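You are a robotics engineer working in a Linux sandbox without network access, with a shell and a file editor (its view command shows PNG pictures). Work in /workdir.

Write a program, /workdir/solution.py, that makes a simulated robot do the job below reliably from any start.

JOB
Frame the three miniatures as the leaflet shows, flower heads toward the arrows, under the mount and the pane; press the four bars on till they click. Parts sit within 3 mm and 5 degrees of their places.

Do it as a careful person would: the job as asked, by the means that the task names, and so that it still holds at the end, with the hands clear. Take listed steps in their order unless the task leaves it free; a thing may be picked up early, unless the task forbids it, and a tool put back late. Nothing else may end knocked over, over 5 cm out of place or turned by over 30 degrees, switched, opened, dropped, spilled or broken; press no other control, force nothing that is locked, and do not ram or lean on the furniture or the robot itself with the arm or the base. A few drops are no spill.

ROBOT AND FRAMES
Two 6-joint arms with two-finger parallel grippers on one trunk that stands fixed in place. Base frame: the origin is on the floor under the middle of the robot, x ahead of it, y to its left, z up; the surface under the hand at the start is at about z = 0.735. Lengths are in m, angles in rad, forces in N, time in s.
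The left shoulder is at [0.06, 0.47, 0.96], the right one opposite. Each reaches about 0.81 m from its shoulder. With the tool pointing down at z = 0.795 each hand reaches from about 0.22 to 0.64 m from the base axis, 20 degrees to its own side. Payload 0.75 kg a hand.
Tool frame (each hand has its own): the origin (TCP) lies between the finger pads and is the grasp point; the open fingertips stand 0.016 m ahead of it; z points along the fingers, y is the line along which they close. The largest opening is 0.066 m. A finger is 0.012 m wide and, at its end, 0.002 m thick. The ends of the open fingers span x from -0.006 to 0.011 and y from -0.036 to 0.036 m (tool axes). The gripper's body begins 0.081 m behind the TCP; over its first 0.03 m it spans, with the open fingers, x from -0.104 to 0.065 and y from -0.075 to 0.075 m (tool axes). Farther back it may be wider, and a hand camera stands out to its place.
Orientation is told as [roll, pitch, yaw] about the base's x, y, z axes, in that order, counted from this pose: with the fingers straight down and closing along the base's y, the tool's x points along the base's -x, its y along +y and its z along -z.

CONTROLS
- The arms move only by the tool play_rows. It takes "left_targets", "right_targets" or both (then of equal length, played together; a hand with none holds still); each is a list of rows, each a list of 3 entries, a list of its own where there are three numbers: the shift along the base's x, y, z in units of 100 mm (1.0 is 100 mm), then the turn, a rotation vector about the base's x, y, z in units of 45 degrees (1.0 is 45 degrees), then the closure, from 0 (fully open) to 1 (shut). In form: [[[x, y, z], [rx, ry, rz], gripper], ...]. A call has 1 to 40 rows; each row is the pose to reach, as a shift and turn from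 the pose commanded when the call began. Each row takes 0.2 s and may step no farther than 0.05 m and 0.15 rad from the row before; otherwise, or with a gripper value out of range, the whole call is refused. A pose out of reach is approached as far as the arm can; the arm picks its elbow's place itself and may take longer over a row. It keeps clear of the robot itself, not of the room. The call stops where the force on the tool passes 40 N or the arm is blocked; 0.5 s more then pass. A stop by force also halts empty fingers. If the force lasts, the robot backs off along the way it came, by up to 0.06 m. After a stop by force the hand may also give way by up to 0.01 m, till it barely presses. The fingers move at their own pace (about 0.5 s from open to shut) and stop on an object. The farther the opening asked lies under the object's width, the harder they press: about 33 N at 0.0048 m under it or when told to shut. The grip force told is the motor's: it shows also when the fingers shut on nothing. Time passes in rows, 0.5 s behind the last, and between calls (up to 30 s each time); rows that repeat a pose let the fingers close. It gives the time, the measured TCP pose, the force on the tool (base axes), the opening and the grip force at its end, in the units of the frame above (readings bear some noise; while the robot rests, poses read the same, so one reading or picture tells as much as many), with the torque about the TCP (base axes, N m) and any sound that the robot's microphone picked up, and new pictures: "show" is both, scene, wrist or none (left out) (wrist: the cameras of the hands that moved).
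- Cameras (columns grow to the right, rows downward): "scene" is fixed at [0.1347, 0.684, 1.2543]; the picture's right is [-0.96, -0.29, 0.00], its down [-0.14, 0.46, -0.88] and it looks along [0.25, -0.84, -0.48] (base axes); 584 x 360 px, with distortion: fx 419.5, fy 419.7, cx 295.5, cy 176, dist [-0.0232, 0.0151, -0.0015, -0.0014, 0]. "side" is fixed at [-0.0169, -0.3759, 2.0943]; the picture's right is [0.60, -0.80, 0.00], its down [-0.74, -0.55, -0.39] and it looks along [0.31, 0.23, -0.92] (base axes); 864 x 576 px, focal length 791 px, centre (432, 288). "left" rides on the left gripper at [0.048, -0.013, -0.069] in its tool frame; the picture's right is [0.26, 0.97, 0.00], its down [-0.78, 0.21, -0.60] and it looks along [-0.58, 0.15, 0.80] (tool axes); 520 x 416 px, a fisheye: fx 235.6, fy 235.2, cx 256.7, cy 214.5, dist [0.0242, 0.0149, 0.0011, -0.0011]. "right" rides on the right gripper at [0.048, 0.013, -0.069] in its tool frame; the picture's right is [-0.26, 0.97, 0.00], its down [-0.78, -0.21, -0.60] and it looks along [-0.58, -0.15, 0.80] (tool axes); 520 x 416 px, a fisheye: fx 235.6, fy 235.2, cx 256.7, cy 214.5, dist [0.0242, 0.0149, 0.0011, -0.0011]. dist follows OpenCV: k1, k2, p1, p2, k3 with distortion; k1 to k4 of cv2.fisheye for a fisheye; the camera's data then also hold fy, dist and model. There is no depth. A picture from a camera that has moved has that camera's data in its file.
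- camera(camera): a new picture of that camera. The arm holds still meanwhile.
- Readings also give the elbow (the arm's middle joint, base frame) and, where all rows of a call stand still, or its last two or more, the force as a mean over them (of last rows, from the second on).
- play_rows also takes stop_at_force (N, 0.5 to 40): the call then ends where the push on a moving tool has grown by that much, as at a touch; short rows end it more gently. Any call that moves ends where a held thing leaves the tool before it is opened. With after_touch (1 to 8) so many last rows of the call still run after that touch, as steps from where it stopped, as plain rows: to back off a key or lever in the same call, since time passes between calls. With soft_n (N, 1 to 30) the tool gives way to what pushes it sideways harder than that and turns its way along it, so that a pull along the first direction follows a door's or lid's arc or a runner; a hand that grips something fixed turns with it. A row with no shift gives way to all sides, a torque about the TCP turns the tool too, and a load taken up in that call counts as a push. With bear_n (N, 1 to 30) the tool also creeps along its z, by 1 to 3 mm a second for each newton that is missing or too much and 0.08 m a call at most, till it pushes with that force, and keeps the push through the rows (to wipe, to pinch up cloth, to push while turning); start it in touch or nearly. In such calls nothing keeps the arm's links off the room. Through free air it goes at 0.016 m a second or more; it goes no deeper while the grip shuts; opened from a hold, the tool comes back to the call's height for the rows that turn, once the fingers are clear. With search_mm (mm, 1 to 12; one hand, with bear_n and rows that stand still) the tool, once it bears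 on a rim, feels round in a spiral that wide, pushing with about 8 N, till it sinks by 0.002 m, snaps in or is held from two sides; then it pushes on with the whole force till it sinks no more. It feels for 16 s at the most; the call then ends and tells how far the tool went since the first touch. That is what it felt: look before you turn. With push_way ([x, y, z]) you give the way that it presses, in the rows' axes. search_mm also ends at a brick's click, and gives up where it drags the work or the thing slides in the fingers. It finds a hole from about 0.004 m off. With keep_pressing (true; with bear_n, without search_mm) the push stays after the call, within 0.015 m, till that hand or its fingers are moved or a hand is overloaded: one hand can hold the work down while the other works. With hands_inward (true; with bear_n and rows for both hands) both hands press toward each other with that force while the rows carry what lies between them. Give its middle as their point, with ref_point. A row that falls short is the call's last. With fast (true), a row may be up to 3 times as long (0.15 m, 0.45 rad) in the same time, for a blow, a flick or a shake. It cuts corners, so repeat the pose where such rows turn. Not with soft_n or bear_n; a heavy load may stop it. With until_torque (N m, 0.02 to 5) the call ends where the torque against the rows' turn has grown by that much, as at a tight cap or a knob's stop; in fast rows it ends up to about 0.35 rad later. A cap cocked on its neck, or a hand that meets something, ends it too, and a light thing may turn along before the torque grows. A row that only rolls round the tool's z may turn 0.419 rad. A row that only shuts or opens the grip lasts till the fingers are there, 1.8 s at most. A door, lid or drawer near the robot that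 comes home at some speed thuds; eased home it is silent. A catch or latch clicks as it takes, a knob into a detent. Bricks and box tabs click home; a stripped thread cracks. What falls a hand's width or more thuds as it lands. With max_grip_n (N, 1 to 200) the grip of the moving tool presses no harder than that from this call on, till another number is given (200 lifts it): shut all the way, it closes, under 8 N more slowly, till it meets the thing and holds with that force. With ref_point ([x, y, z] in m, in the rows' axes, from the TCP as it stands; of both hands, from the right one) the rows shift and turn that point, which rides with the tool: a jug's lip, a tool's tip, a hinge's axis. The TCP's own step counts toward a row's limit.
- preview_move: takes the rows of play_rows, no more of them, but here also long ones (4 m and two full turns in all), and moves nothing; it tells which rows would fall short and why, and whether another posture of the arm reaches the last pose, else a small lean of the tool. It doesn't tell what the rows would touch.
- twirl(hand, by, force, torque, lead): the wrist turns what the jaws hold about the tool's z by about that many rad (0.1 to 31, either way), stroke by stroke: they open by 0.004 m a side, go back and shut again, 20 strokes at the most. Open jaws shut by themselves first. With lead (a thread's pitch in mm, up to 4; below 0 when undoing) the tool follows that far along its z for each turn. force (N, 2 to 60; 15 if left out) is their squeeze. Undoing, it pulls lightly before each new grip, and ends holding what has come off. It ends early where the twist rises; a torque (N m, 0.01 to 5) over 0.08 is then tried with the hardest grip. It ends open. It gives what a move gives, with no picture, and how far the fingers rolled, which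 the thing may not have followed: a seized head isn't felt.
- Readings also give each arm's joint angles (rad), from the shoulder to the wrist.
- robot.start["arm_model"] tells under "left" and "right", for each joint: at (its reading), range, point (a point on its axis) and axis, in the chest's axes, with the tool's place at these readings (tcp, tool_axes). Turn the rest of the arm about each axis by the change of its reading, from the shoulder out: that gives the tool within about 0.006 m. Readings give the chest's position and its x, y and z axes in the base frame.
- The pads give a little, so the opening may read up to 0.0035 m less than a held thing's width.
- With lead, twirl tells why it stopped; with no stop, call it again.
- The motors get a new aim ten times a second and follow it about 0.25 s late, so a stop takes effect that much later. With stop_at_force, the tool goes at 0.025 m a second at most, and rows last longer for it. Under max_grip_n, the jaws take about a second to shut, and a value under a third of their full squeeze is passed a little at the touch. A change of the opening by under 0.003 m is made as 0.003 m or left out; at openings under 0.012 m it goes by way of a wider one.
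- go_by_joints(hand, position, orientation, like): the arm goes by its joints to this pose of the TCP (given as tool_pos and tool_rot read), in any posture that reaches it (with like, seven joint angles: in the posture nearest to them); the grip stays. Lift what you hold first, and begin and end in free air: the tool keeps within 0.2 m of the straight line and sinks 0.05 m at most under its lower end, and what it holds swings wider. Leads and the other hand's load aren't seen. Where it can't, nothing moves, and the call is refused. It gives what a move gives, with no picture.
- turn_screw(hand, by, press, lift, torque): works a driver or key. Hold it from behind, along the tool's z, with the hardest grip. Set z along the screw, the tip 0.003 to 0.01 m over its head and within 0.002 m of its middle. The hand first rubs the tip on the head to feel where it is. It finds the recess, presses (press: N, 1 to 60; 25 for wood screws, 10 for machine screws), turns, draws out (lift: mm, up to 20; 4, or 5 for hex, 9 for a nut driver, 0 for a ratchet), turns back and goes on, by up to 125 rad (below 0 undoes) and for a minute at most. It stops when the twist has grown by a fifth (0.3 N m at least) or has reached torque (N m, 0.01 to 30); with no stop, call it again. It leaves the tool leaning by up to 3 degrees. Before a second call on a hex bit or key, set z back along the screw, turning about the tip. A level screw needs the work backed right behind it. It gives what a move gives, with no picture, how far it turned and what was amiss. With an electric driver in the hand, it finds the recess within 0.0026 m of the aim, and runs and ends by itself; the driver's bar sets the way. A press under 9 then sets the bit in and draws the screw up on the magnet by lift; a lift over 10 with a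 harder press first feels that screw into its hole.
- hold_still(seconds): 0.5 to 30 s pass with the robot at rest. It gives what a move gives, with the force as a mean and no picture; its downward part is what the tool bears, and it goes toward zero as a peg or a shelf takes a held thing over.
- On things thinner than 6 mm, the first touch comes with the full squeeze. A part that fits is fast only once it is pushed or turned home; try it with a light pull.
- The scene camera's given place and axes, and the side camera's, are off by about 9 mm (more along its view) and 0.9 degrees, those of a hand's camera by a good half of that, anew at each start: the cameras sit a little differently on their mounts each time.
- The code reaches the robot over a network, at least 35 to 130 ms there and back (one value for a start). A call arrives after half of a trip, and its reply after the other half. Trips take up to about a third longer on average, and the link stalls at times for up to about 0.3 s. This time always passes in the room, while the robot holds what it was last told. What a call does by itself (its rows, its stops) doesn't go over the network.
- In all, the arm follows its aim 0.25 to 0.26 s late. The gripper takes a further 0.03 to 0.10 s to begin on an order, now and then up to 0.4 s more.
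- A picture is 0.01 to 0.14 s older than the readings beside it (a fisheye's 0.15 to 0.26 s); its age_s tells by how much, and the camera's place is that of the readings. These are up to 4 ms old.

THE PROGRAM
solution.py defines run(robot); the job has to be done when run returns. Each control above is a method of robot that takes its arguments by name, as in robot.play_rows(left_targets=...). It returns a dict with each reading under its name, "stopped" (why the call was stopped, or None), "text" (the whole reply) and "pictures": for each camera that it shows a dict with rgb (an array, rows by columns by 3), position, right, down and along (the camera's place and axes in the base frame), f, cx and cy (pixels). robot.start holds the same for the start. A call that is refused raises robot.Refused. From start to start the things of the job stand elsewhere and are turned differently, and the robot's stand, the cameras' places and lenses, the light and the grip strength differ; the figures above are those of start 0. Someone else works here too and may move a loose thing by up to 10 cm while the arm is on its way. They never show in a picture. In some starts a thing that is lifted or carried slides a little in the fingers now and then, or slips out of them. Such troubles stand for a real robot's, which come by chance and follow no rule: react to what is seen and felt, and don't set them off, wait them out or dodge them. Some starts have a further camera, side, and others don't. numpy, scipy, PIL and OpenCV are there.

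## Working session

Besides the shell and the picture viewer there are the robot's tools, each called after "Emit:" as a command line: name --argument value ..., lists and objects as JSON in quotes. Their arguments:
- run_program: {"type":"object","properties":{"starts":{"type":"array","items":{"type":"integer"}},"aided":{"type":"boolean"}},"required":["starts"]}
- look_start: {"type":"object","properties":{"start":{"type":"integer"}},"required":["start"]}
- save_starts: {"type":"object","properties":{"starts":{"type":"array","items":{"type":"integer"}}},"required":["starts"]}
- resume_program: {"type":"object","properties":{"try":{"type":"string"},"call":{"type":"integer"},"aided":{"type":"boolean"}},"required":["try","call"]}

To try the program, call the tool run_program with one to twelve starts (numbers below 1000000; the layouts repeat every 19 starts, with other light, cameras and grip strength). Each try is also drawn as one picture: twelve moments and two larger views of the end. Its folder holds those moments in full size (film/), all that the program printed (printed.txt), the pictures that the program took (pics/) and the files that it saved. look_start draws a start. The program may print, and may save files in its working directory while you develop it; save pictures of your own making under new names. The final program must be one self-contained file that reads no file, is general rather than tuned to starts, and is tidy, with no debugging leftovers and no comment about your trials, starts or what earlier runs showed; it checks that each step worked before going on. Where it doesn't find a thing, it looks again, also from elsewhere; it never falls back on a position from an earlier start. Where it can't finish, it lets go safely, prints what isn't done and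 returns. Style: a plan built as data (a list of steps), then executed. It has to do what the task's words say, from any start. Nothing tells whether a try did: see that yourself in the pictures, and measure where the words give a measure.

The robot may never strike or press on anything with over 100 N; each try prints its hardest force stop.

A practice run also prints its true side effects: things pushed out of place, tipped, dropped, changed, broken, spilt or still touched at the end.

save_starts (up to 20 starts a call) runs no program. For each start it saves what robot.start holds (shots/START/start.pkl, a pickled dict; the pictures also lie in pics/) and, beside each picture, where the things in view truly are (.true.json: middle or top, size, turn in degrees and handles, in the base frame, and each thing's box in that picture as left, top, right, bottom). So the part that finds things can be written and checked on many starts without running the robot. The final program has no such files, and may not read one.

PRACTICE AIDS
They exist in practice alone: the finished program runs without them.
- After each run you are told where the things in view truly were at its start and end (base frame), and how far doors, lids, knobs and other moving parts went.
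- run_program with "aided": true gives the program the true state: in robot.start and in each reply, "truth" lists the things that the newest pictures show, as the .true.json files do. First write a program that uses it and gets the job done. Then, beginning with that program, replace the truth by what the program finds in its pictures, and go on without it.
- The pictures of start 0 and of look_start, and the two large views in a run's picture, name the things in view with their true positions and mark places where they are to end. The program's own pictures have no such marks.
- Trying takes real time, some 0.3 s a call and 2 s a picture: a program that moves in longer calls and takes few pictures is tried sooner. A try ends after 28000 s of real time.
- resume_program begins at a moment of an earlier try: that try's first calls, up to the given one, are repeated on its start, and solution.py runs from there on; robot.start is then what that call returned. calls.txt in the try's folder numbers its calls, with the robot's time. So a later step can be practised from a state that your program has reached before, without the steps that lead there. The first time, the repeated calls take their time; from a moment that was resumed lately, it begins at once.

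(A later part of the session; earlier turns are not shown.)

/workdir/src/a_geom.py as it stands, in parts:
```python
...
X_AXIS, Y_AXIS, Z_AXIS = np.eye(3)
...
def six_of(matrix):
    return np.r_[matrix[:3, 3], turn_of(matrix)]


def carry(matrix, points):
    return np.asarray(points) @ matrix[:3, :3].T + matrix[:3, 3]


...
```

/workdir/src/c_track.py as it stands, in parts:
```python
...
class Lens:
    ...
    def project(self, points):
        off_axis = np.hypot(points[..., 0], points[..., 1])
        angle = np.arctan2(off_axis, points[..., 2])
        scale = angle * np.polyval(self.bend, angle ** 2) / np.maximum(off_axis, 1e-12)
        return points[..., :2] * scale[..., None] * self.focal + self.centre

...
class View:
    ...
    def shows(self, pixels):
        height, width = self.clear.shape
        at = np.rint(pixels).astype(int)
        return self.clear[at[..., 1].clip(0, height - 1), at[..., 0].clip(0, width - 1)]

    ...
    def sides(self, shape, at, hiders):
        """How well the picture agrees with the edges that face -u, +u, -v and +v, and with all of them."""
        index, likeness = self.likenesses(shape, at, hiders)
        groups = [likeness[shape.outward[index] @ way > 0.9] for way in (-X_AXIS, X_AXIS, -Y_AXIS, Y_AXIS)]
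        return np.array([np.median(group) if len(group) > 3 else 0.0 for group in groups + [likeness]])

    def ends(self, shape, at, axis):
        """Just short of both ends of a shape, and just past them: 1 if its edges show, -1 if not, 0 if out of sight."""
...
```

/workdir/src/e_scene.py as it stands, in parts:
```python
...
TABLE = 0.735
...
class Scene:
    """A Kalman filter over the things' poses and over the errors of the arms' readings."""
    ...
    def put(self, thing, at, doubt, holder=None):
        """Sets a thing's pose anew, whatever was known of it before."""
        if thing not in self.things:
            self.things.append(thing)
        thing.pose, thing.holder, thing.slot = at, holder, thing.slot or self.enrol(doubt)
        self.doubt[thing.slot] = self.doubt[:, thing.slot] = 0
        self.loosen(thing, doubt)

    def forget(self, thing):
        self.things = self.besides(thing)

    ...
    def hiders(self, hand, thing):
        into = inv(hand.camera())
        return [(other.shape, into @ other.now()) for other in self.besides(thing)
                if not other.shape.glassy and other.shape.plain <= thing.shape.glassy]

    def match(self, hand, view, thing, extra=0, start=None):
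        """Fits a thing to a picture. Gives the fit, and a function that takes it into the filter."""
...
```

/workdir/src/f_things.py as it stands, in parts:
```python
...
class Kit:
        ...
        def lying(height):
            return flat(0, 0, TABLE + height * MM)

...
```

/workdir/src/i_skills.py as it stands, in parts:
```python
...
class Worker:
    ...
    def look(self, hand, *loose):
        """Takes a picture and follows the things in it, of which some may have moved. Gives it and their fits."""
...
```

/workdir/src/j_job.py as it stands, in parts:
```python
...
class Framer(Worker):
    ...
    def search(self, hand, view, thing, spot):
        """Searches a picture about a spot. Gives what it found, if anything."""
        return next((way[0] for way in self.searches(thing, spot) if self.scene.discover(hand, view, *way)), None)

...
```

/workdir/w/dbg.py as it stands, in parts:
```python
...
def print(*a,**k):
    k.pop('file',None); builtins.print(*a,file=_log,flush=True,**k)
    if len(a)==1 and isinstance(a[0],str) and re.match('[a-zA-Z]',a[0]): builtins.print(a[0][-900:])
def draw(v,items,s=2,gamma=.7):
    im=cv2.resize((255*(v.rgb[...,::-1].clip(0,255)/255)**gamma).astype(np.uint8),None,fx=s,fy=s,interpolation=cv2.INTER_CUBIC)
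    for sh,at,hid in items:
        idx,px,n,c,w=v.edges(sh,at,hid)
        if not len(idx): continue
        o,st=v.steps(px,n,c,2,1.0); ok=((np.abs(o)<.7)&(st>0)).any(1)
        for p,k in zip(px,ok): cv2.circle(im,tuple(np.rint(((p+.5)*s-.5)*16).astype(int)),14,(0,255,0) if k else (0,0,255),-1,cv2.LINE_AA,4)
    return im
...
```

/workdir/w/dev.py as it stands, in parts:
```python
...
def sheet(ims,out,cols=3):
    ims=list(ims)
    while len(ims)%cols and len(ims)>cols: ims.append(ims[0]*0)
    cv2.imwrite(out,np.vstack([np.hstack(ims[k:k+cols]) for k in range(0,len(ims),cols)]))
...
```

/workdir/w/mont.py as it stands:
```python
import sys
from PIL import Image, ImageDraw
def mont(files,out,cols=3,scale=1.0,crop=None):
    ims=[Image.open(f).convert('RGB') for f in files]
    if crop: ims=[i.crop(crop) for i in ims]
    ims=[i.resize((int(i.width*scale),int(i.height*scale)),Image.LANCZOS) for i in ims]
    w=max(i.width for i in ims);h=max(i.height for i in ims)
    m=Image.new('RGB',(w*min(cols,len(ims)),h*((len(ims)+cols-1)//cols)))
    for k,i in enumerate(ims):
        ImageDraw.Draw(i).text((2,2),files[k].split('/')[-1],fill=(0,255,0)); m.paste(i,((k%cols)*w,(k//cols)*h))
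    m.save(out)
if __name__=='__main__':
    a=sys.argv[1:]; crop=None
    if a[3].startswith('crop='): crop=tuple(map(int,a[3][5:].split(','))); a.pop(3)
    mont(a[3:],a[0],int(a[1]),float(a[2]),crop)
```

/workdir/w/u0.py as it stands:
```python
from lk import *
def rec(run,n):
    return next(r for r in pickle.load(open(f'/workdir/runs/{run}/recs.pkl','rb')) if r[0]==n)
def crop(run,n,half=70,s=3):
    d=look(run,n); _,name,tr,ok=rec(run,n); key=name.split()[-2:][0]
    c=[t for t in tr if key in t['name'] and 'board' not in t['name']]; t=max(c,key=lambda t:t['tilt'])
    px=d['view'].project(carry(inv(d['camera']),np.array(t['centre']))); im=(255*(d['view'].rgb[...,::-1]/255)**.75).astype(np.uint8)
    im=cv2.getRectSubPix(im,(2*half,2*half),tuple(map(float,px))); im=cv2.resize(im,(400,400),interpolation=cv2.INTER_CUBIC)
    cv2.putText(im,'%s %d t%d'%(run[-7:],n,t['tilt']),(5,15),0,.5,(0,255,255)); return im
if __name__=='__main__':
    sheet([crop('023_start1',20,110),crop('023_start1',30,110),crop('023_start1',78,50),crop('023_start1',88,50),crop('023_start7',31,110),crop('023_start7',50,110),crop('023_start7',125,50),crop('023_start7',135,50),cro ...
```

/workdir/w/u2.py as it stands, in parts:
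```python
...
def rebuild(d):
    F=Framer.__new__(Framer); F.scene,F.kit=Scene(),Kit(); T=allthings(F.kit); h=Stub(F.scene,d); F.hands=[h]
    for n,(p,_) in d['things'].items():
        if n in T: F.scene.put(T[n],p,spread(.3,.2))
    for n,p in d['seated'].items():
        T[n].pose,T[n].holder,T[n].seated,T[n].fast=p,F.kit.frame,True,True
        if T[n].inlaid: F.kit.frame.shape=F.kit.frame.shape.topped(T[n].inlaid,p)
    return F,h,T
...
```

```bash
cd /workdir; ls runs | tail -20; cat w/p1.py; cat w/u2.py; cat w/lk.py; cat w/ed.py
```

```text
024_start15
024_start7
025_start104
025_start109
025_start110
025_start80
025_start96
025_start99
026_start114
026_start116
026_start117
026_start119
026_start120
026_start122
026_start124
026_start125
026_start126
026_start127
026_start130
026_start131
exec(open('/workdir/w/d0.py').read())
def build(S):
    st=pickle.load(open(f'/workdir/shots/{S}/start.pkl','rb')); sc=Scene(); H=[Hand(Fake(st),sc,s) for s in('left','right')]; K=Kit(); tiny=spread(.01,.01)
    for t in(K.table,K.trunk): sc.put(t,t.rest,tiny)
    L,Sh=list(K.long_bars),list(K.short_bars)
    for t in truth_of(S):
        n=t['name']; c=np.array(t['centre']); y=t['yaw']*DEG; z=t['foot_top_z'][0]; at=flat(c[0],c[1],z,y)
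        if 'triple' in n: th=K.frame
        elif 'for pictures' in n: th=K.boards[0]; th.shape=board_shape(stands=True)
        elif 'board' in n: th=K.boards[1]
        elif 'leaflet' in n:
            if K.leaflet in sc.things: continue
            th=K.leaflet; at=flat(c[0]-.06,c[1],0,y)@th.rest
        elif 'miniature' in n: k=['pink','purple','yellow'].index(n.split()[0]); th=K.miniatures[k]; th.seats=(flat(.06*(k-1),0,.0138),)
        elif 'mount' in n: th=K.mount
        elif 'pane' in n: th=K.pane
        elif 'long' in n: th=L.pop(0); at=flat(c[0],c[1],max(c[2]-.0063,TABLE+.006*(t['tilt']>0)),y)
        elif 'short' in n: th=Sh.pop(0); at=flat(c[0],c[1],max(c[2]-.0063,TABLE+.006*(t['tilt']>0)),y+np.pi/2)
        else: continue
        sc.put(th,at,tiny)
    sc.spanned=np.vstack([carry(t.now(),t.shape.hull) for t in sc.besides(K.table,K.trunk)])
    return sc,H,K
if __name__=='__main__':
  for S in [int(a) for a in sys.argv[1:]] or range(19):
    sc,H,K=build(S); t0=time.time(); s='%d:'%S; tiny=spread(.01,.01)
    if S==16: K.frame.pose=pose((-.08,0,0))@K.frame.pose
    for p in K.miniatures+[K.mount,K.pane]+K.bars:
        s+=' '+''.join(w[:2] for w in p.name.split()[:2])+'['
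        for k in range(4):
            taken=[q.pose[:3,3] for q in K.bars if q.seated]
            goals=[(K.frame,x) for x in p.seats if all(norm(x[:3,3]-t)>.01 for t in taken)]
            c,leg=route(sc,p,goals)
            if c>2*LEG_COST: c,leg=route(sc,p,goals,resting_places(sc,K,p))
            if leg is None: s+='NONE'; break
            s+='%s%.0f/%.0f'%(leg.hand.side[0],c-10,np.arcsin(leg.grip[2,0])/DEG)+('' if abs(leg.grip[2,1])<.01 else 'roll%.0f'%(np.arcsin(leg.grip[2,1])/DEG))
            sc.put(p,leg.place,tiny,leg.support)
            if leg.support is K.frame: p.seated=True; break
            s+='(%d,%d,%d) '%(*(p.now()[:2,3]*1e3),yaw_of(p.now())/DEG)
        if p in K.bars or p is K.pane:
            h,ax=best_touch(sc,[carry(p.now(),p.shape.size*Z_AXIS)]); s+=' '+(h.side[0].upper()+'%.0f'%(np.arccos(-ax[2,2])/DEG) if h else 'NOTOUCH')
        s+=']'
    print(s,'%.0fs'%(time.time()-t0),flush=True)
from u0 import *
class Stub:
    holder=None
    def __init__(s,sc,d): s.d=d; s.errors=np.zeros(15); s.slot=sc.enrol(np.eye(15)*1e-10); sc.hands.append(s)
    def now(s): return s.d['tool']
    def camera(s): return s.d['camera']
    def error_rates(s): return np.zeros((6,15))
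def rebuild(d):
    F=Framer.__new__(Framer); F.scene,F.kit=Scene(),Kit(); T=allthings(F.kit); h=Stub(F.scene,d); F.hands=[h]
    for n,(p,_) in d['things'].items():
        if n in T: F.scene.put(T[n],p,spread(.3,.2))
    for n,p in d['seated'].items():
        T[n].pose,T[n].holder,T[n].seated,T[n].fast=p,F.kit.frame,True,True
        if T[n].inlaid: F.kit.frame.shape=F.kit.frame.shape.topped(T[n].inlaid,p)
    return F,h,T
if __name__=='__main__':
  for run in sys.argv[1:]:
    for n,name,tr,ok in pickle.load(open(f'/workdir/runs/{run}/recs.pkl','rb')):
        d=look(run,n); F,h,T=rebuild(d); p=T[name]; F.scene.forget(p); p.lost_at=np.eye(4); t0=time.time()
        tool=d['tool']; spot=(tool[:3,3]+tool[:3,2]*(TABLE-tool[2,3])/tool[2,2])[:2]
        for t in tr:
            if t['tilt']>45 and t['foot_top_z'][0]>.7 and t is not min([q for q in tr if name.split()[-2:][0] in q['name'] and 'board' not in q['name']] or [None],key=lambda q:q and norm(np.array(q['centre'][:2])-spot)-.05*(q['tilt']>45)*(name[:6]=='first ')):
                k=F.kit; o=Miniature('x',k.miniatures[0].shape) if 'mini' in t['name'] else Bar('x',(k.long_bars if 'long' in t['name'] else k.short_bars)[0].shape)
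                k.parts.append(o); F.scene.put(o,flat(*t['centre'][:2],t['centre'][2]-.005,t['yaw']*DEG+('short' in t['name'])*np.pi/2),spread(1,1))
        g=F.search(h,d['view'],p,spot); key=name.split()[-2:][0]; c=[t for t in tr if key in t['name'] and 'board' not in t['name']]
        s='%s %d %s was %s:'%(run[-7:],n,name[:12],ok)
        if g and not c: s+=' FOUND but no truth %s'%type(g).__name__
        elif g:
            ctr=carry(g.now(),g.shape.hull.mean(0)); t=min(c,key=lambda t:norm(ctr-t['centre']))
            s+=' %s w%.0f off %s yaw %.0f/%.0f tilt %.0f/%d'%(type(g).__name__,g.width*1e3,((ctr-t['centre'])*1e3).round(),yaw_of(g.now())/DEG,t['yaw'],np.arccos(g.now()[2,2])/DEG,t['tilt'])
        else: s+=' - '+str([(t['tilt'],t['foot_top_z'][0]) for t in c])
        print(s,'%.0fs'%(time.time()-t0),flush=True)
from dev import *
_L={}
def lens_for(start,side):
    if (start,side) not in _L:
        st=pickle.load(open(f'/workdir/shots/{start}/start.pkl','rb'))
        _L[start,side]=Lens(st['pictures'][side],toolpose(st,side))
    return _L[start,side]
def look(run,n):
    d=pickle.load(open(f'/workdir/runs/{run}/L{n:03d}.pkl','rb'))
    if 'lens' in d:
        lens=Lens(dict(d['lens'],rgb=cv2.imdecode(d['rgb'],1)),np.eye(4))
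    else: lens=lens_for(int(run.split('start')[1]),d['side'])
    if not np.allclose(lens.mount,d['mount']): lens.mount,lens.masks=d['mount'],{}
    d['view']=View(lens,cv2.imdecode(d['rgb'],1),d['opening']); return d
def allthings(kit): return {t.name:t for t in [kit.table,kit.trunk,kit.frame,kit.leaflet,*kit.boards,*kit.parts]}
def hiders(d,T,name): return [(T[n].shape,inv(d['camera'])@p) for n,(p,h) in d['things'].items() if n!=name and not(T[n].shape.glassy or T[n].shape.plain)]
import sys
def ed(f,*pairs):
    p='/workdir/src/'+f+'.py' if '/' not in f else f; s=open(p).read()
    for a,b in zip(pairs[::2],pairs[1::2]):
        if s.count(a)!=1: print('!!',f,s.count(a),'matches:',a[:70]); continue
        s=s.replace(a,b)
    open(p,'w').write(s)
```

```bash
cd /workdir; grep -n "" runs/026_start122/log.txt | sed -n 1,60p | cut -c1-200; grep -n "L2[6-9][0-9]\|^[a-zA-Z=]" runs/026_start122/log.txt | cut -c1-180 | sed -n 1,140p
```

```text
1: L1 t=8 c7 n0 
2:   found frame [387.2  71.  735. ] -86 tilt 0
3: L2 t=13 c11 n0 frame:251/0.96
4:   found leaflet [556.   73.6 736. ] -89 tilt 76
5: L3 t=18 c17 n0 leafl:153/1.00(5.9mm,0.8d)
6:   hues [[10.0, -0.0, 4.0], [0.0, 3.0, -3.0], [2.0, -15.0, 17.0]]
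7: L4 t=21 c19 n0 frame:246/0.95
8:   found one board [ 395.7 -215.2  734.9] -89 tilt 0
9:   found first long bar [ 243.6 -214.9  738. ] -88 tilt 2
10:   found first short bar [ 474.1 -100.8  739. ] -32 tilt 4
11:   found second short bar [ 494.6 -194.2  738.7] -168 tilt 2
12: L5 t=40 c21 n0 frame:87/0.98(1.7mm,0.3d) sshort:57/0.99(2.1mm,1.3d)
13:   found second long bar [ 421.2 -220.3  740.8] -90 tilt 2
14: L6 t=52 c23 n0 oboard:77/0.99(3.3mm,0.4d)
15: L7 t=65 c25 n0 oboard:37/0.98(2.7mm,0.3d)
16: L8 t=79 c31 n0 flong:128/0.73(3.5mm,1.5d)
17: L9 t=91 c33 n0 frame:204/0.98(1.7mm,0.1d)
18: L10 t=110 c36 n0 frame:245/1.00(10.1mm,2.7d)
19:   found pink miniature [311.9 276.6 743.2] -85 tilt 0
20: L11 t=120 c38 n0 frame:243/1.00
21:   found mount [391.1 362.  747.8] -85 tilt 0
22:   found pane [480.5 369.2 746.9] -85 tilt 1
23: L12 t=130 c40 n0 frame:59/0.98 mount:149/0.93(2.1mm,1.0d)
24: L13 t=135 c44 n0 frame:205/0.95
25:   found purple miniature [299.  434.3 742.7] -85 tilt 0
26:   found yellow miniature [305.8 353.9 742.7] -85 tilt 0
27:== pick pink miniature left grip [ 3.8  0.  17.2] lean 0 roll 0 on table from [311.8 274.  745.5] to [311.8 274.  745.5]
28: L14 t=143 c48 n0 frame:240/0.95 pink:59/1.00
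29:     tool [ 1.1 -1.1 75.2] [-0.3  0.1  0.3] w 54.1
30: L15 t=145 c50 n0 frame:227/0.93 pink:80/1.00
31:     tool [ 0.3 -1.1 25.2] [ 0.1  0.4 -0.1] w 54.1
32: L16 t=148 c53 n1 frame:214/0.91 pink:89/1.00
33:     tool [-0.   0.6  8. ] [0.4 0.  0.2] w 54.1
34: L17 t=149 c55 n1 frame:209/0.90 pink:93/1.00
35:     tool [0.5 0.  0.4] [ 0.3 -0.2  0.2] w 54.1
36: L18 t=149 c56 n0 frame:212/0.92 pink:93/1.00
37:     tool [0.5 0.  0.3] [ 0.4 -0.1  0.2] w 54.1
38: L19 t=151 c58 n0 pink=:69/1.00 frame:202/0.93
39:     held [-0.1 -0.   0. ] [-0.   0.2  0.2] w 40.9
40: L20 t=153 c60 n0 pink=:61/0.89 frame:217/0.94
41:     held [-0.1 -0.   0. ] [-0.   0.2  0.2] w 40.9
42:== lay pink miniature left grip [ 3.9 -0.  17.2] lean 0 roll 0 on frame from [313.7 274.8 774. ] to [395.8 123.3 749. ]
43: L21 t=157 c64 n0 pink=:65/0.97 frame:291/0.97
44:     held [ 0. -0.  0.] [-0.  0. -0.]  part [-2.9  0.2 43.9] [-0.1  0.1 -0. ] F [-2.7  3.2  4.1] w 40.9
45: L22 t=159 c66 n0 pink=:67/0.99 frame:317/0.96
46:     held [ 0. -0.  0.] [-0.  0. -0.]  part [-1.6  0.2 20.3] [ 0.1 -0.2 -0.1] F [ 1.2 -0.4  4.7] w 40.9
47: L23 t=168 c75 n8 pink=:69/1.00 frame:307/0.96
48:     held [ 0. -0.  0.] [-0.  0. -0.]  part [-0.4  0.4  8.7] [-0.  -0.4 -0. ] F [-2.1  0.5 -0.4] w 40.9
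49: L24 t=177 c84 n8 pink=:69/1.00 frame:310/0.96
50:     held [ 0. -0.  0.] [-0.  0. -0.]  part [-0.2  0.3  9.1] [-0.  -0.4  0.2] F [-4.4  3.8 -0.6] w 40.9
51: L25 t=178 c86 n1 pink=:69/1.00 frame:309/0.96
52:     held [ 0. -0.  0.] [-0.  0. -0.]  part [-1.1 -0.8  4.9] [-0.3 -0.1 -0.2] F [-5.5  5.4  5.4] w 40.9
53: L26 t=180 c88 n1 pink=:69/1.00 frame:309/0.97
54:     held [ 0. -0.  0.] [-0.  0. -0.]  part [0.4 0.7 2.5] [ 0.  -0.5  0.1] F [-0.4  0.2  4.2] w 40.9
55: L27 t=183 c92 n1 pink=:41/1.00 frame:308/0.97
56:     held [ 0. -0.  0.] [-0.  0. -0.]  part [-0.2 -0.1  0.1] [-0.2 -0.4  0.1] F [-0.3 -0.2  4. ] w 40.9
57:   ->lower True
58:   TRUTH pink cosmos miniature [393. 126. 752.] -88.0 0
59: L28 t=186 c95 n0 frame:339/0.98 pink:54/1.00(1.3mm,0.5d)  part [-0.1 -0.  -1.2] [-0.5 -0.2 -0.1] F [-1.1  0.2 -8.4] w 49.8
60:== pick purple miniature left grip [-3.8  0.  17.2] lean 0 roll 0 on table from [300.4 433.9 743. ] to [300.4 433.9 743. ]
27:== pick pink miniature left grip [ 3.8  0.  17.2] lean 0 roll 0 on table from [311.8 274.  745.5] to [311.8 274.  745.5]
42:== lay pink miniature left grip [ 3.9 -0.  17.2] lean 0 roll 0 on frame from [313.7 274.8 774. ] to [395.8 123.3 749. ]
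60:== pick purple miniature left grip [-3.8  0.  17.2] lean 0 roll 0 on table from [300.4 433.9 743. ] to [300.4 433.9 743. ]
75:== lay purple miniature left grip [-3.6  0.1 17.9] lean 0 roll 0 on frame from [301.1 433.3 774.3] to [398.3  62.9 749. ]
89:== pick yellow miniature left grip [-4.8  0.  17. ] lean 15 roll 0 on table from [307.1 353.2 745.7] to [307.1 353.2 745.7]
104:== lay yellow miniature left grip [-5.   0.1 17.5] lean 15 roll 0 on frame from [307.  353.  776.6] to [400.2   3.  748.9]
122:== pick mount left grip [ 3.8  0.  13. ] lean 0 roll 0 on table from [391.5 360.4 749.3] to [391.5 360.4 749.3]
137:== lay mount left grip [ 4.1  0.1 12.6] lean 0 roll 0 on frame from [391.3 359.2 778.6] to [397.7  63.6 755. ]
161:== pick mount left grip [ 3.8  0.  13. ] lean 0 roll 0 on table from [398.1  62.  757.1] to [398.1  62.  757.1]
176:== lay mount left grip [ 3.7  0.  14. ] lean 0 roll -0 on frame from [397.1  63.6 786.8] to [397.9  63.7 755. ]
202:== pick pane left grip [ 3.8  0.  14. ] lean 0 roll 0 on table from [480.7 368.4 748.6] to [480.7 368.4 748.6]
209:lay the pane in: the pane moved as the fingers came down
212:== pick pane left grip [ 3.8  0.  14. ] lean 0 roll 0 on table from [479.6 368.1 748.3] to [479.6 368.1 748.3]
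227:== lay pane left grip [8.  0.2 8.9] lean -1 roll -1 on frame from [482.2 369.5 779.2] to [397.8  63.1 756.9]
319:lay the pane in: there is no place to put the pane down
320:== lay pane left grip [ 8.  -0.4  8.8] lean -0 roll 1 on frame from [398.3  62.3 763.3] to [398.3  62.3 756.9]
440:lay the pane in: there is no place to put the pane down
441:== lay pane left grip [ 7.2 -0.8  8.2] lean 1 roll 3 on frame from [405.3  55.5 765.2] to [404.9  55.5 757.3]
484:lay the pane in: the pane slid in the jaws
514:lay the pane in: there is no way to bring the pane to its place
515:== lay pane left grip [ 8.8 -1.  11.3] lean 6 roll 4 on frame from [294.2 354.8 912.8] to [414.4  47.3 757.5]
519:== touch frame [ 30. -39.  25.] left lean 5
523:== touch frame [ 0.  0. 24.] left lean 5
530:== touch frame [ 0.  0. 24.] left lean 5
537:== touch frame [ 0.  0. 24.] left lean 5
543:== pick first long bar right grip [-70.5   0.   19. ] lean 0 roll 0 on table from [ 246.8 -218.3  735.6] to [ 246.8 -218.3  735.6]
551:lay the first long bar in: the right hand stopped: it could not reach its goal
552:== pick first long bar right grip [-64.3   0.   19.7] lean -5 roll 0 on table from [ 245.7 -219.   737.2] to [ 245.7 -219.   737.2]
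560:lay the first long bar in: the right hand stopped: it could not reach its goal
561:== pick first long bar right grip [42.1  0.  19.7] lean -5 roll 0 on table from [ 246.7 -217.7  737.1] to [ 246.7 -217.7  737.1]
562: L260 t=1212 c1015 n1 frame:23/0.69 flongW:241/0.98(1.2mm,3.8d)
564: L261 t=1214 c1017 n0 frame!:19/0.61 flong:229/0.89
566: L262 t=1216 c1019 n0 frame:21/0.66 flong:217/0.75
569:lay the first long bar in: the right hand stopped: it could not reach its goal
570:== pick first long bar right grip [71.9  0.  19. ] lean 5 roll 0 on table from [ 245.8 -218.4  737.3] to [ 245.8 -218.4  737.3]
571: L263 t=1225 c1024 n1 flongW:170/0.98(3.1mm,4.4d)
573: L264 t=1228 c1028 n0 flong:161/0.79
575: L265 t=1232 c1032 n2 flong:156/0.80
578:lay the first long bar in: the right hand stopped: it could not reach its goal
579:== pick first long bar right grip [-19.8   0.   19.7] lean -5 roll 0 on table from [ 247.2 -217.   738.6] to [ 247.2 -217.   738.6]
580: L266 t=1237 c1035 n1 flongW:239/1.00(2.5mm,1.0d)
582: L267 t=1239 c1037 n0 flongW:233/0.94(3.1mm,1.3d)
584: L268 t=1242 c1041 n2 flong:220/1.00
587:lay the first long bar in: the right hand stopped: it could not reach its goal
588:== pick first long bar right grip [-27.4   1.7  20. ] lean 5 roll 5 on table from [ 247.2 -217.1  737.6] to [ 247.2 -217.1  737.6]
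589: L269 t=1252 c1046 n1 frame!:10/0.58 flongW:227/0.99(4.1mm,0.5d)
591: L270 t=1254 c1048 n0 frame:10/0.71 flong:214/0.98(1.8mm,2.8d)
593: L271 t=1256 c1050 n0 flong:206/0.99
595: L272 t=1258 c1053 n2 flong:191/0.96
597: L273 t=1258 c1054 n0 flong:193/0.97
599: L274 t=1259 c1056 n0 flong:102/1.00(0.7mm,1.1d)
601: L275 t=1261 c1058 n0 flong:99/0.97
603:== lay first long bar right grip [-27.7   1.   20.7] lean 5 roll 4 on frame from [ 247.3 -217.   764.5] to [378.7  47.3 760.7]
604: L276 t=1270 c1062 n0 flong=:102/0.99 frame!:109/0.65
606:lay the first long bar in: the frame is not where it was
607: L277 t=1282 c1067 n0 
608: L278 t=1287 c1071 n0 
609: L279 t=1293 c1075 n0 
610: L280 t=1306 c1080 n0 flong=:101/0.99
611: L281 t=1310 c1082 n0 flong=:102/1.00
612: L282 t=1315 c1084 n0 flongW:96/0.96(4.1mm,1.3d)
613: L283 t=1321 c1088 n0 flong=:100/0.99
614: L284 t=1328 c1092 n0 flong=:99/0.98
615: L285 t=1340 c1097 n0 
616: L286 t=1345 c1101 n0 
617: L287 t=1351 c1105 n0 
618: L288 t=1354 c1107 n0 
619: L289 t=1361 c1111 n0 
620: L290 t=1374 c1116 n0 flong:94/0.94x0.35(0.7mm,1.3d)
621: L291 t=1378 c1118 n0 flong:99/0.98(0.6mm,1.0d)
622: L292 t=1383 c1120 n0 flong=:99/0.98
623: L293 t=1390 c1124 n0 flong:95/0.94x0.35(0.5mm,1.5d)
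624: L294 t=1402 c1127 n0 
625: L295 t=1405 c1129 n0 
626: L296 t=1410 c1131 n0 
627: L297 t=1415 c1135 n0 
628: L298 t=1422 c1139 n0 
629: L299 t=1434 c1144 n0 flong:100/0.99(0.5mm,1.3d)
637:find the frame: not found: frame
668:find the frame: not found: frame
700:find the frame: not found: frame
701:== lay first long bar right grip [-36.3   0.1  23.6] lean 26 roll 0 on table from [ 276.8 -518.7  884.7] to [280.  60. 735.]
713:Not done: find the frame; lay the first long bar in; press the first long bar on; lay the second long bar in; press the second long bar on; lay the first short bar in; press th
714:robot time 1910 real 3536 cpu 512 looks 372
```

```bash
cd /workdir; sed -n 200,232p runs/026_start122/log.txt | cut -c1-200; sed -n 510,560p runs/026_start122/log.txt | cut -c1-200; cd runs/026_start122; python3 ../../w/mont.py /tmp/m.png 2 0.6 L276.jpg L277.jpg L278.jpg L250.jpg
```

```text
   ->lower True
 L93 t=389 c304 n0 frame:183/0.98 mount:33/1.00  part [-0.1  0.2 -0.3] [-0.1 -0.1  0.1] F [ 0.6 -1.2 -6.9] w 66.0
== pick pane left grip [ 3.8  0.  14. ] lean 0 roll 0 on table from [480.7 368.4 748.6] to [480.7 368.4 748.6]
 L94 t=398 c308 n0 frame:45/0.88(1.7mm,0.2d) pane:138/0.97
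     tool [ 0.9 -0.  76.1] [ 0.1 -0.2 -0.1] w 66.0
 L95 t=400 c310 n0 frame:36/0.69 paneW:91/0.57(4.1mm,0.1d)
     tool [ 0.9  3.1 26. ] [ 0.2  0.2 -0.1] w 66.0
   ~ 0.1 0.0 0.2 L96 t=403 c313 n1 frame:36/0.71 pane!:77/0.47
     tool [-0.  -0.1  7.6] [ 0.1 -0.1  0. ] w 66.0
lay the pane in: the pane moved as the fingers came down
 L97 t=409 c318 n0 frame:35/0.87
   found pane [479.6 368.1 748.3] -85 tilt 0
== pick pane left grip [ 3.8  0.  14. ] lean 0 roll 0 on table from [479.6 368.1 748.3] to [479.6 368.1 748.3]
 L98 t=417 c322 n0 frame:44/0.88(1.6mm,0.2d) pane:141/0.98(1.2mm,1.0d)
     tool [-1.9 -1.  74.2] [ 0.3 -0.9  0.8] w 66.0
 L99 t=419 c324 n0 frame:42/0.79 paneW:89/0.55(5.4mm,1.2d)
     tool [-0.   2.7 28.2] [ 1.   0.8 -0.4] w 66.0
 L100 t=421 c326 n0 frame:34/0.70 pane:83/0.52
     tool [ 1.  -0.   8.4] [0.5 0.3 0.2] w 66.0
   ~ -0.5 -0.9 0.3   ~ 0.0 0.0 -0.0 L101 t=423 c329 n2 frame:36/0.74 pane:81/0.52
     tool [ 0.3 -0.3 -0.1] [0.6 0.5 0.2] w 66.0
 L102 t=423 c330 n0 frame:35/0.72 pane:78/0.50
     tool [ 0.4 -0.3 -0.1] [0.6 0.6 0.2] w 66.0
 L103 t=425 c332 n0 paneW:96/0.70(6.4mm,1.4d) frame:26/0.72
     held [-4.2  0.2  5.1] [ 0.7 -0.8 -0.5] w 58.7
 L104 t=427 c334 n0 pane=:135/0.98 frame:26/0.68
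     held [-4.2  0.2  5.1] [ 0.7 -0.8 -0.5] w 58.7
== lay pane left grip [8.  0.2 8.9] lean -1 roll -1 on frame from [482.2 369.5 779.2] to [397.8  63.1 756.9]
 L105 t=436 c338 n0 pane=:92/0.97 frame:171/1.00
     held [ 0. -0.  0.] [-0. -0. -0.]  part [ 1.8  1.5 40.7] [ 0.2 -0.2 -0.1] F [-3.8  4.   3.7] w 58.7
 L106 t=438 c340 n0 pane:22/1.00 frame:160/0.98
     held [ 0.  -0.  -0.1] [-0.3 -0.2 -0. ]  part [ 0.9  0.8 18.4] [-0.2  0.1 -0.1] F [-0.5  0.9  3.7] w 58.7
 L107 t=446 c349 n8 pane!:0/0.00x0.00 frame:130/0.82
 L238 t=1065 c898 n0 pane=:69/0.82 frame:126/0.87
 L239 t=1070 c900 n0 pane=:60/0.97 frame:132/0.83
 L240 t=1074 c902 n0 pane=:98/0.91
 L241 t=1080 c906 n0 pane=:97/0.83
lay the pane in: there is no way to bring the pane to its place
== lay pane left grip [ 8.8 -1.  11.3] lean 6 roll 4 on frame from [294.2 354.8 912.8] to [414.4  47.3 757.5]
   >> c907 stopped in row 20 (left hand): the held thing left the tool; the commanded pose is now the measured one
   TRUTH clear pane [400.  66. 764.] 88.0 2
 L242 t=1093 c913 n0 frame:238/0.97 pane!:0/0.00x0.00  part [2.1 4.2 0. ] [ 0.  -0.  -0.2] F [ 1.1 -0.7 -6.8] w 66.0
== touch frame [ 30. -39.  25.] left lean 5
 L243 t=1095 c915 n0 frame:131/1.00 pane!:0/0.00
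 L244 t=1097 c917 n0 frame:119/0.99 pane!:0/0.00
   tips [ 34.9 -37.2  27.6] z 27.74 F [-7.8, 8.6, 7.3]
== touch frame [ 0.  0. 24.] left lean 5
 L245 t=1104 c923 n4 frame:111/0.98 pane!:0/0.00
 L246 t=1105 c925 n0 frame:96/0.96 pane!:0/0.00
   tips [ 5.   1.  28.1] z 28.09 F [-8.2, 8.2, 11.5]
   RUB   [ 3.6 -1.3  0. ] 4N   [ 4.4 -0.3  1.1] -5N   [3.3 0.5 0.6] -5N   [-0.1 -0.6  0.6] -4N   [-4.4 -0.7  0.9] -5N   [-3.7 -1.   0.4] 9N   [ 1.9 -2.6  0.2] 5N   [1.6 1.3 0.7] -4N   [-0.8  1.2  0.8]
   TRUTH clear pane [414.  61. 764.] 89.0 4
 L247 t=1133 c951 n5 frame:120/0.96 pane!:0/0.00
== touch frame [ 0.  0. 24.] left lean 5
 L248 t=1136 c953 n0 frame:113/0.98 pane!:0/0.00
 L249 t=1137 c955 n0 frame:95/0.97 pane!:0/0.00
   tips [ 6.9  2.7 28. ] z 27.98 F [9.8, -9.9, 5.3]
   RUB   [ 7.  -2.4  0. ] 4N   [5.3 0.7 0.3] -4N   [-2.7 -1.1  0.7] -4N   [-5.  -0.3  0.8] -4N   [ 0.9 -2.   0.5] 4N   [1.4 0.5 1.5] -5N   [0.2 0.6 0.3] 9N   [ 0.9 -6.8 -0.7] 5N   [ 0.8 -3.8  1.7] -6N
   TRUTH clear pane [415.  52. 761.] 90.0 2
 L250 t=1161 c976 n4 frame:129/0.99 pane!:0/0.00
== touch frame [ 0.  0. 24.] left lean 5
 L251 t=1164 c980 n0 frame:113/0.98 pane!:0/0.00
 L252 t=1167 c984 n0 frame:94/0.96 pane!:0/0.00
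   tips [ 4.5  0.8 25.3] z 25.29 F [-3.8, 3.4, 11.3]

 L253 t=1173 c991 n5 frame:119/0.98 pane!:0/0.00
== pick first long bar right grip [-70.5   0.   19. ] lean 0 roll 0 on table from [ 246.8 -218.3  735.6] to [ 246.8 -218.3  735.6]
 L254 t=1185 c996 n0 flongW:171/1.00(2.1mm,4.7d)
     tool [-1.2  1.  70.2] [-1.1 -4.8 -0.1] w 32.0
 L255 t=1187 c998 n0 flong:160/1.00
     tool [-0.5 -0.8 28.2] [-0.3 -0.8 -0.2] w 32.0
 L256 t=1189 c1000 n0 flong:152/1.00
     tool [ 0.3  0.2 12.1] [-0.2  0.1 -0.2] w 32.0
   >> c1001 right hand out of reach, approached as far as the arm can: row 1 (row 1: the arm would meet the robot's body; short by 0.007 m and 0.0 rad)
lay the first long bar in: the right hand stopped: it could not reach its goal
== pick first long bar right grip [-64.3   0.   19.7] lean -5 roll 0 on table from [ 245.7 -219.   737.2] to [ 245.7 -219.   737.2]
 L257 t=1198 c1005 n1 flong:233/1.00(2.5mm,0.0d)
     tool [ 1.3  4.2 79.9] [-0.3  0.3  0.2] w 32.0
 L258 t=1200 c1007 n0 flongW:238/1.00(1.0mm,3.2d)
     tool [ 1.4 -1.4 29.5] [-0.6  3.5 -0.4] w 32.0
 L259 t=1203 c1010 n1 flong:230/1.00
     tool [-0.  -0.9 14.3] [ 0.1 -0.1 -0.2] w 32.0
   >> c1011 right hand out of reach, approached as far as the arm can: row 1 (row 1: the arm would meet the robot's body; short by 0.009 m and 0.0 rad)
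lay the first long bar in: the right hand stopped: it could not reach its goal
```

View /tmp/m.png

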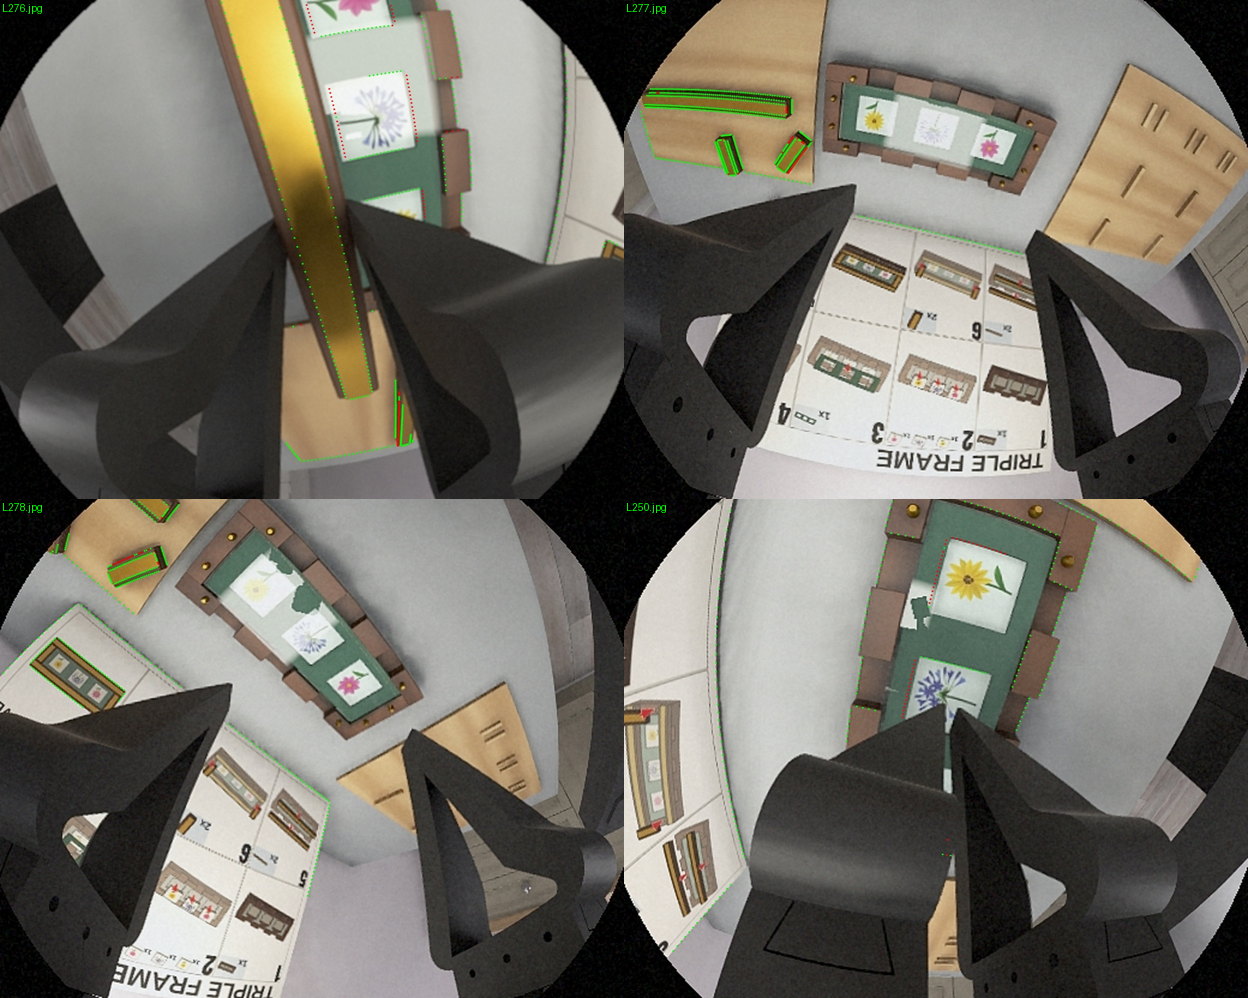

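```bash
cd /workdir/w; cat dev.py u0.py d0.py | head -80; cat > y1.py <<'E'
from u2 import *
for n in (276,277,278,279):
    d=look('026_start122',n); F,h,T=rebuild(d); fr=F.kit.frame
    print(n,{k:np.round(six_of(v)*[1e3,1e3,1e3,57,57,57],1) for k,v in d['seated'].items()} if n==276 else '')
    if n==276: P=d['things']['frame'][0]
    F.scene.put(fr,P,fr.lying(6,4)); 
    fit=F.scene.match(h,d['view'],fr)[0]
    print(fit.found,fit.share,fit.error,d['view'].sides(fr.shape,fit.pose,F.scene.hiders(h,fr)),d['view'].shows(d['view'].project(carry(fit.pose,fr.shape.points))).mean())
    F.scene.forget(fr); print(F.search(h,d['view'],fr,P[:2,3]))
E
export OMP_NUM_THREADS=1 OPENBLAS_NUM_THREADS=1; python3 y1.py 2>&1 | cut -c1-400 | head -40
```

```text
import sys,pickle,glob,time,json; sys.path.insert(0,'/workdir/w')
for f in sorted(glob.glob('/workdir/src/[a-y]_*.py')): exec(compile(open(f).read(),f,'exec'))
np.set_printoptions(suppress=True,precision=2,linewidth=200)
from kin import rmat,Kin,J6
def campose(d): return pose(d['position'],squared_up(np.array([d['right'],d['down'],d['along']]).T))
def draw(v,items,s=2,gamma=.7):
    im=cv2.resize((255*(v.rgb[...,::-1].clip(0,255)/255)**gamma).astype(np.uint8),None,fx=s,fy=s,interpolation=cv2.INTER_CUBIC)
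    m=cv2.resize(v.clear.astype(np.uint8),None,fx=s,fy=s,interpolation=cv2.INTER_NEAREST)
    cv2.drawContours(im,cv2.findContours(m,cv2.RETR_LIST,cv2.CHAIN_APPROX_NONE)[0],-1,(255,120,0),1)
    for it in items:
        sh,at=it[:2]; hid=it[2] if len(it)>2 else ()
        idx,px,n,c,w=v.edges(sh,at,hid)
        if not len(idx): continue
        o,st=v.steps(px,n,c,2,1.0); ok=((np.abs(o)<.7)&(st>0)).any(1)
        for p,k in zip(px,ok): cv2.circle(im,tuple(np.rint(((p+.5)*s-.5)*16).astype(int)),16 if s>1.5 else 8,(0,255,0) if k else (0,0,255),-1,cv2.LINE_AA,4)
    return im
def sheet(ims,out,cols=3):
    ims=list(ims)
    while len(ims)%cols and len(ims)>cols: ims.append(ims[0]*0)
    cv2.imwrite(out,np.vstack([np.hstack(ims[k:k+cols]) for k in range(0,len(ims),cols)]))
def toolpose(r,h): return pose(r[h+'_tool_pos'],rmat(r[h+'_tool_rot']))
def lenses(st):
    o={}
    for h in('left','right'):
        o[h]=Lens(st['pictures'][h],toolpose(st,h)); assert o[h].calibrate(st['pictures'][h]['rgb'],st[h+'_grip_width'])
    return o
from lk import *
def rec(run,n):
    return next(r for r in pickle.load(open(f'/workdir/runs/{run}/recs.pkl','rb')) if r[0]==n)
def crop(run,n,half=70,s=3):
    d=look(run,n); _,name,tr,ok=rec(run,n); key=name.split()[-2:][0]
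    c=[t for t in tr if key in t['name'] and 'board' not in t['name']]; t=max(c,key=lambda t:t['tilt'])
    px=d['view'].project(carry(inv(d['camera']),np.array(t['centre']))); im=(255*(d['view'].rgb[...,::-1]/255)**.75).astype(np.uint8)
    im=cv2.getRectSubPix(im,(2*half,2*half),tuple(map(float,px))); im=cv2.resize(im,(400,400),interpolation=cv2.INTER_CUBIC)
    cv2.putText(im,'%s %d t%d'%(run[-7:],n,t['tilt']),(5,15),0,.5,(0,255,255)); return im
if __name__=='__main__':
    sheet([crop('023_start1',20,110),crop('023_start1',30,110),crop('023_start1',78,50),crop('023_start1',88,50),crop('023_start7',31,110),crop('023_start7',50,110),crop('023_start7',125,50),crop('023_start7',135,50),crop('023_start15',21,110),crop('023_start1',79,50),crop('023_start1',32,110),crop('023_start15',22,110)],'a.png',4)
exec(open('/workdir/w/dev.py').read())
import re
STARTS=(20,21,22,24,26,30,34,35,38)
def truth_of(S):
    t=open('/workdir/w/truth.txt').read().split('--- ')[1+S%19]; o=[]
    for l in t.split('\n')[1:]:
        m=re.match(r'(.*?)\s+(\[.*?\]) (\[.*?\]) (\S+) (\S+)',l)
        if m and eval(m[2])[2]<1: o.append(dict(name=m[1],centre=eval(m[2]),yaw=float(m[4]),tilt=float(m[5]),foot_top_z=eval(l[l.rindex('['):])))
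    return o
class Fake:
    def __init__(s,st): s.start=st
def load(S): return pickle.load(open(f'/workdir/runs/011_start{S}/log.pkl','rb'))
276 {'mount': array([ -0.2,   0.6,  19.8,   0. ,   0. , 179. ]), 'pink miniature': array([-60.1,  -0. ,  13.8,   0. ,   0. ,  -0.1]), 'purple miniature': array([-0.8, -0.4, 13.8,  0. ,  0. ,  0.1]), 'yellow miniature': array([59.4, -0.4, 13.8,  0. ,  0. , -0. ]), 'pane': array([ -2.1,  -4.2,  21.8,   0. ,   0. , 178.8])}
109 0.6554419412777363 0.17439077907084397 [0.7  0.96 0.48 0.87 0.85] 0.5663265306122449
None
277 
186 0.715468374568679 0.2498060358460713 [0.88 0.7  0.69 0.92 0.84] 1.0
None
278 
231 0.7633788114777773 0.31091551766500086 [0.94 0.77 0.57 0.91 0.87] 0.9948979591836735
None
279 
224 0.7357486482420703 0.30514884957944644 [0.86 0.73 0.61 0.91 0.81] 0.9732142857142857
None
```

```bash
cd /workdir/w; cat > y2.py <<'E'
from u2 import *
ims=[]
for run,ns in (('026_start122',(10,11,12,13,239,240,241)),('026_start127',(8,9,10,11,12,13))):
  for n in ns:
    d=look(run,n); F,h,T=rebuild(d); b=F.kit.boards[1]
    c=dict(zip(('026_start122','026_start127'),(None,None)))
    tool=d['tool']; spot=(tool[:3,3]+tool[:3,2]*(TABLE-tool[2,3])/tool[2,2])[:2]
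    rec=[]
    _m=Scene.match
    def m(self,hand,view,thing,*a,**k):
        f,acc=_m(self,hand,view,thing,*a,**k); rec.append(f); return f,acc
    Scene.match=m
    g=F.search(h,d['view'],b,spot); Scene.match=_m
    f=max(rec,key=lambda f:f.merit); v=d['view']
    print(run,n,spot.round(2),g and g.name,f.found,round(f.share,2),(d['camera']@f.pose)[:2,3].round(3),'whole',v.shows(v.project(carry(f.pose,b.shape.points))).mean().round(2),v.sides(b.shape,f.pose,()),[v.ends(b.shape,f.pose,a)[1] for a in (X_AXIS,Y_AXIS)],[k for k in d['things'] if 'board' in k])
    ims.append(draw(v,[(b.shape,f.pose)],s=1))
sheet(ims[:4]+ims[7:12],'a.png',3)
E
export OMP_NUM_THREADS=1 OPENBLAS_NUM_THREADS=1; python3 y2.py 2>&1 | cut -c1-300; grep -n "found" ../runs/026_start127/log.txt | head -20; grep -A14 -- "--- 8\|--- 13" truth.txt | grep "board\|---\|leafl"
```

```text
026_start122 10 [0.31 0.09] None 32 1.0 [0.39 0.36] whole 0.75 [0.93 0.   0.   0.89 0.92] [[0, -1], [-1, 0]] ['one board']
026_start122 11 [0.48 0.2 ] None 68 1.0 [0.39 0.36] whole 0.61 [0.93 0.   0.   0.87 0.9 ] [[-1, -1], [0, -1]] ['one board']
026_start122 12 [0.48 0.38] None 86 0.84 [0.39 0.36] whole 0.6 [0.93 0.79 0.   0.86 0.87] [[-1, -1], [0, -1]] ['one board']
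026_start122 13 [0.3  0.35] None 137 0.99 [0.39 0.36] whole 0.86 [0.93 0.81 0.92 0.82 0.91] [[-1, -1], [-1, -1]] ['one board']
026_start122 239 [0.48 0.2 ] None 65 0.93 [0.39 0.36] whole 0.41 [0.   0.88 0.   0.92 0.91] [[0, -1], [0, -1]] ['one board']
026_start122 240 [0.48 0.38] None 83 0.94 [0.39 0.36] whole 0.51 [0.93 0.87 0.   0.91 0.9 ] [[-1, 0], [0, -1]] ['one board']
026_start122 241 [0.3  0.35] None 138 1.0 [0.39 0.36] whole 0.84 [0.94 0.89 0.92 0.9  0.91] [[-1, -1], [-1, -1]] ['one board']
026_start127 8 [ 0.3  -0.42] None 60 1.0 [ 0.45 -0.31] whole 0.79 [ 0.87  0.92  0.   -0.88  0.91] [[0, -1], [-1, -1]] []
026_start127 9 [ 0.3  -0.22] None 52 1.0 [ 0.45 -0.32] whole 0.86 [ 0.87  0.9   0.   -0.02  0.86] [[1, -1], [-1, -1]] []
026_start127 10 [0.29 0.1 ] other board 59 0.83 [0.45 0.26] whole 0.79 [0.89 0.87 0.   0.88 0.88] [[0, -1], [-1, -1]] []
026_start127 11 [0.48 0.2 ] None 14 0.23 [0.32 0.46] whole 0.5 [ 0.04 -0.06  0.    0.35  0.04] [[1, -1], [0, -1]] ['one board']
026_start127 12 [0.48 0.38] None 24 0.37 [0.34 0.64] whole 0.54 [ 0.01 -0.01  0.    0.57  0.08] [[1, -1], [0, -1]] ['one board']
026_start127 13 [0.3  0.35] None 42 0.41 [0.29 0.53] whole 0.91 [0.07 0.   0.62 0.   0.09] [[-1, -1], [-1, -1]] ['one board']
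2:   found frame [472.3 -34.9 735. ] -88 tilt 0
4:   found leaflet [622.2 -40.  735.9] -90 tilt 75
8:   found first short bar [ 313.3 -123.3  738.9] -6 tilt 3
9:   found second short bar [ 287.2 -268.   738.5] -70 tilt 2
11:   found first long bar [ 476.4 -313.6  740.8] -90 tilt 2
12:   found second long bar [ 565.1 -263.7  739.4] -88 tilt 1
18:   found one board [449.7 255.7 735. ] -81 tilt 0
19:   found pink miniature [379.4 162.8 744.3] -81 tilt 0
20:   found purple miniature [353.1 322.3 744. ] -80 tilt 1
22:   found mount [448.  255.8 751. ] -80 tilt 0
23:   found yellow miniature [364.3 242.4 745.4] -81 tilt 0
24:   found pane [537.4 270.8 750.4] -81 tilt 3
--- 8
board for pictures           [0.385, 0.363, 0.742] [0.28, 0.25, 0.014] -85.0 0 [0.735, 0.749] 
leaflet                      [0.622, 0.065, 0.882] [0.42, 0.121, 0.295] -90.0 0 [0.735, 1.03] 
board for frame bars         [0.4, -0.22, 0.738] [0.28, 0.25, 0.006] -90.0 0 [0.735, 0.741] 
--- 9
--- 13
board for frame bars         [0.446, -0.307, 0.738] [0.28, 0.25, 0.006] -89.0 0 [0.735, 0.741] 
leaflet                      [0.672, -0.035, 0.882] [0.42, 0.121, 0.295] -90.0 0 [0.735, 1.03] 
board for pictures           [0.449, 0.256, 0.742] [0.28, 0.25, 0.014] -81.0 0 [0.735, 0.749] 
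--- 14
```

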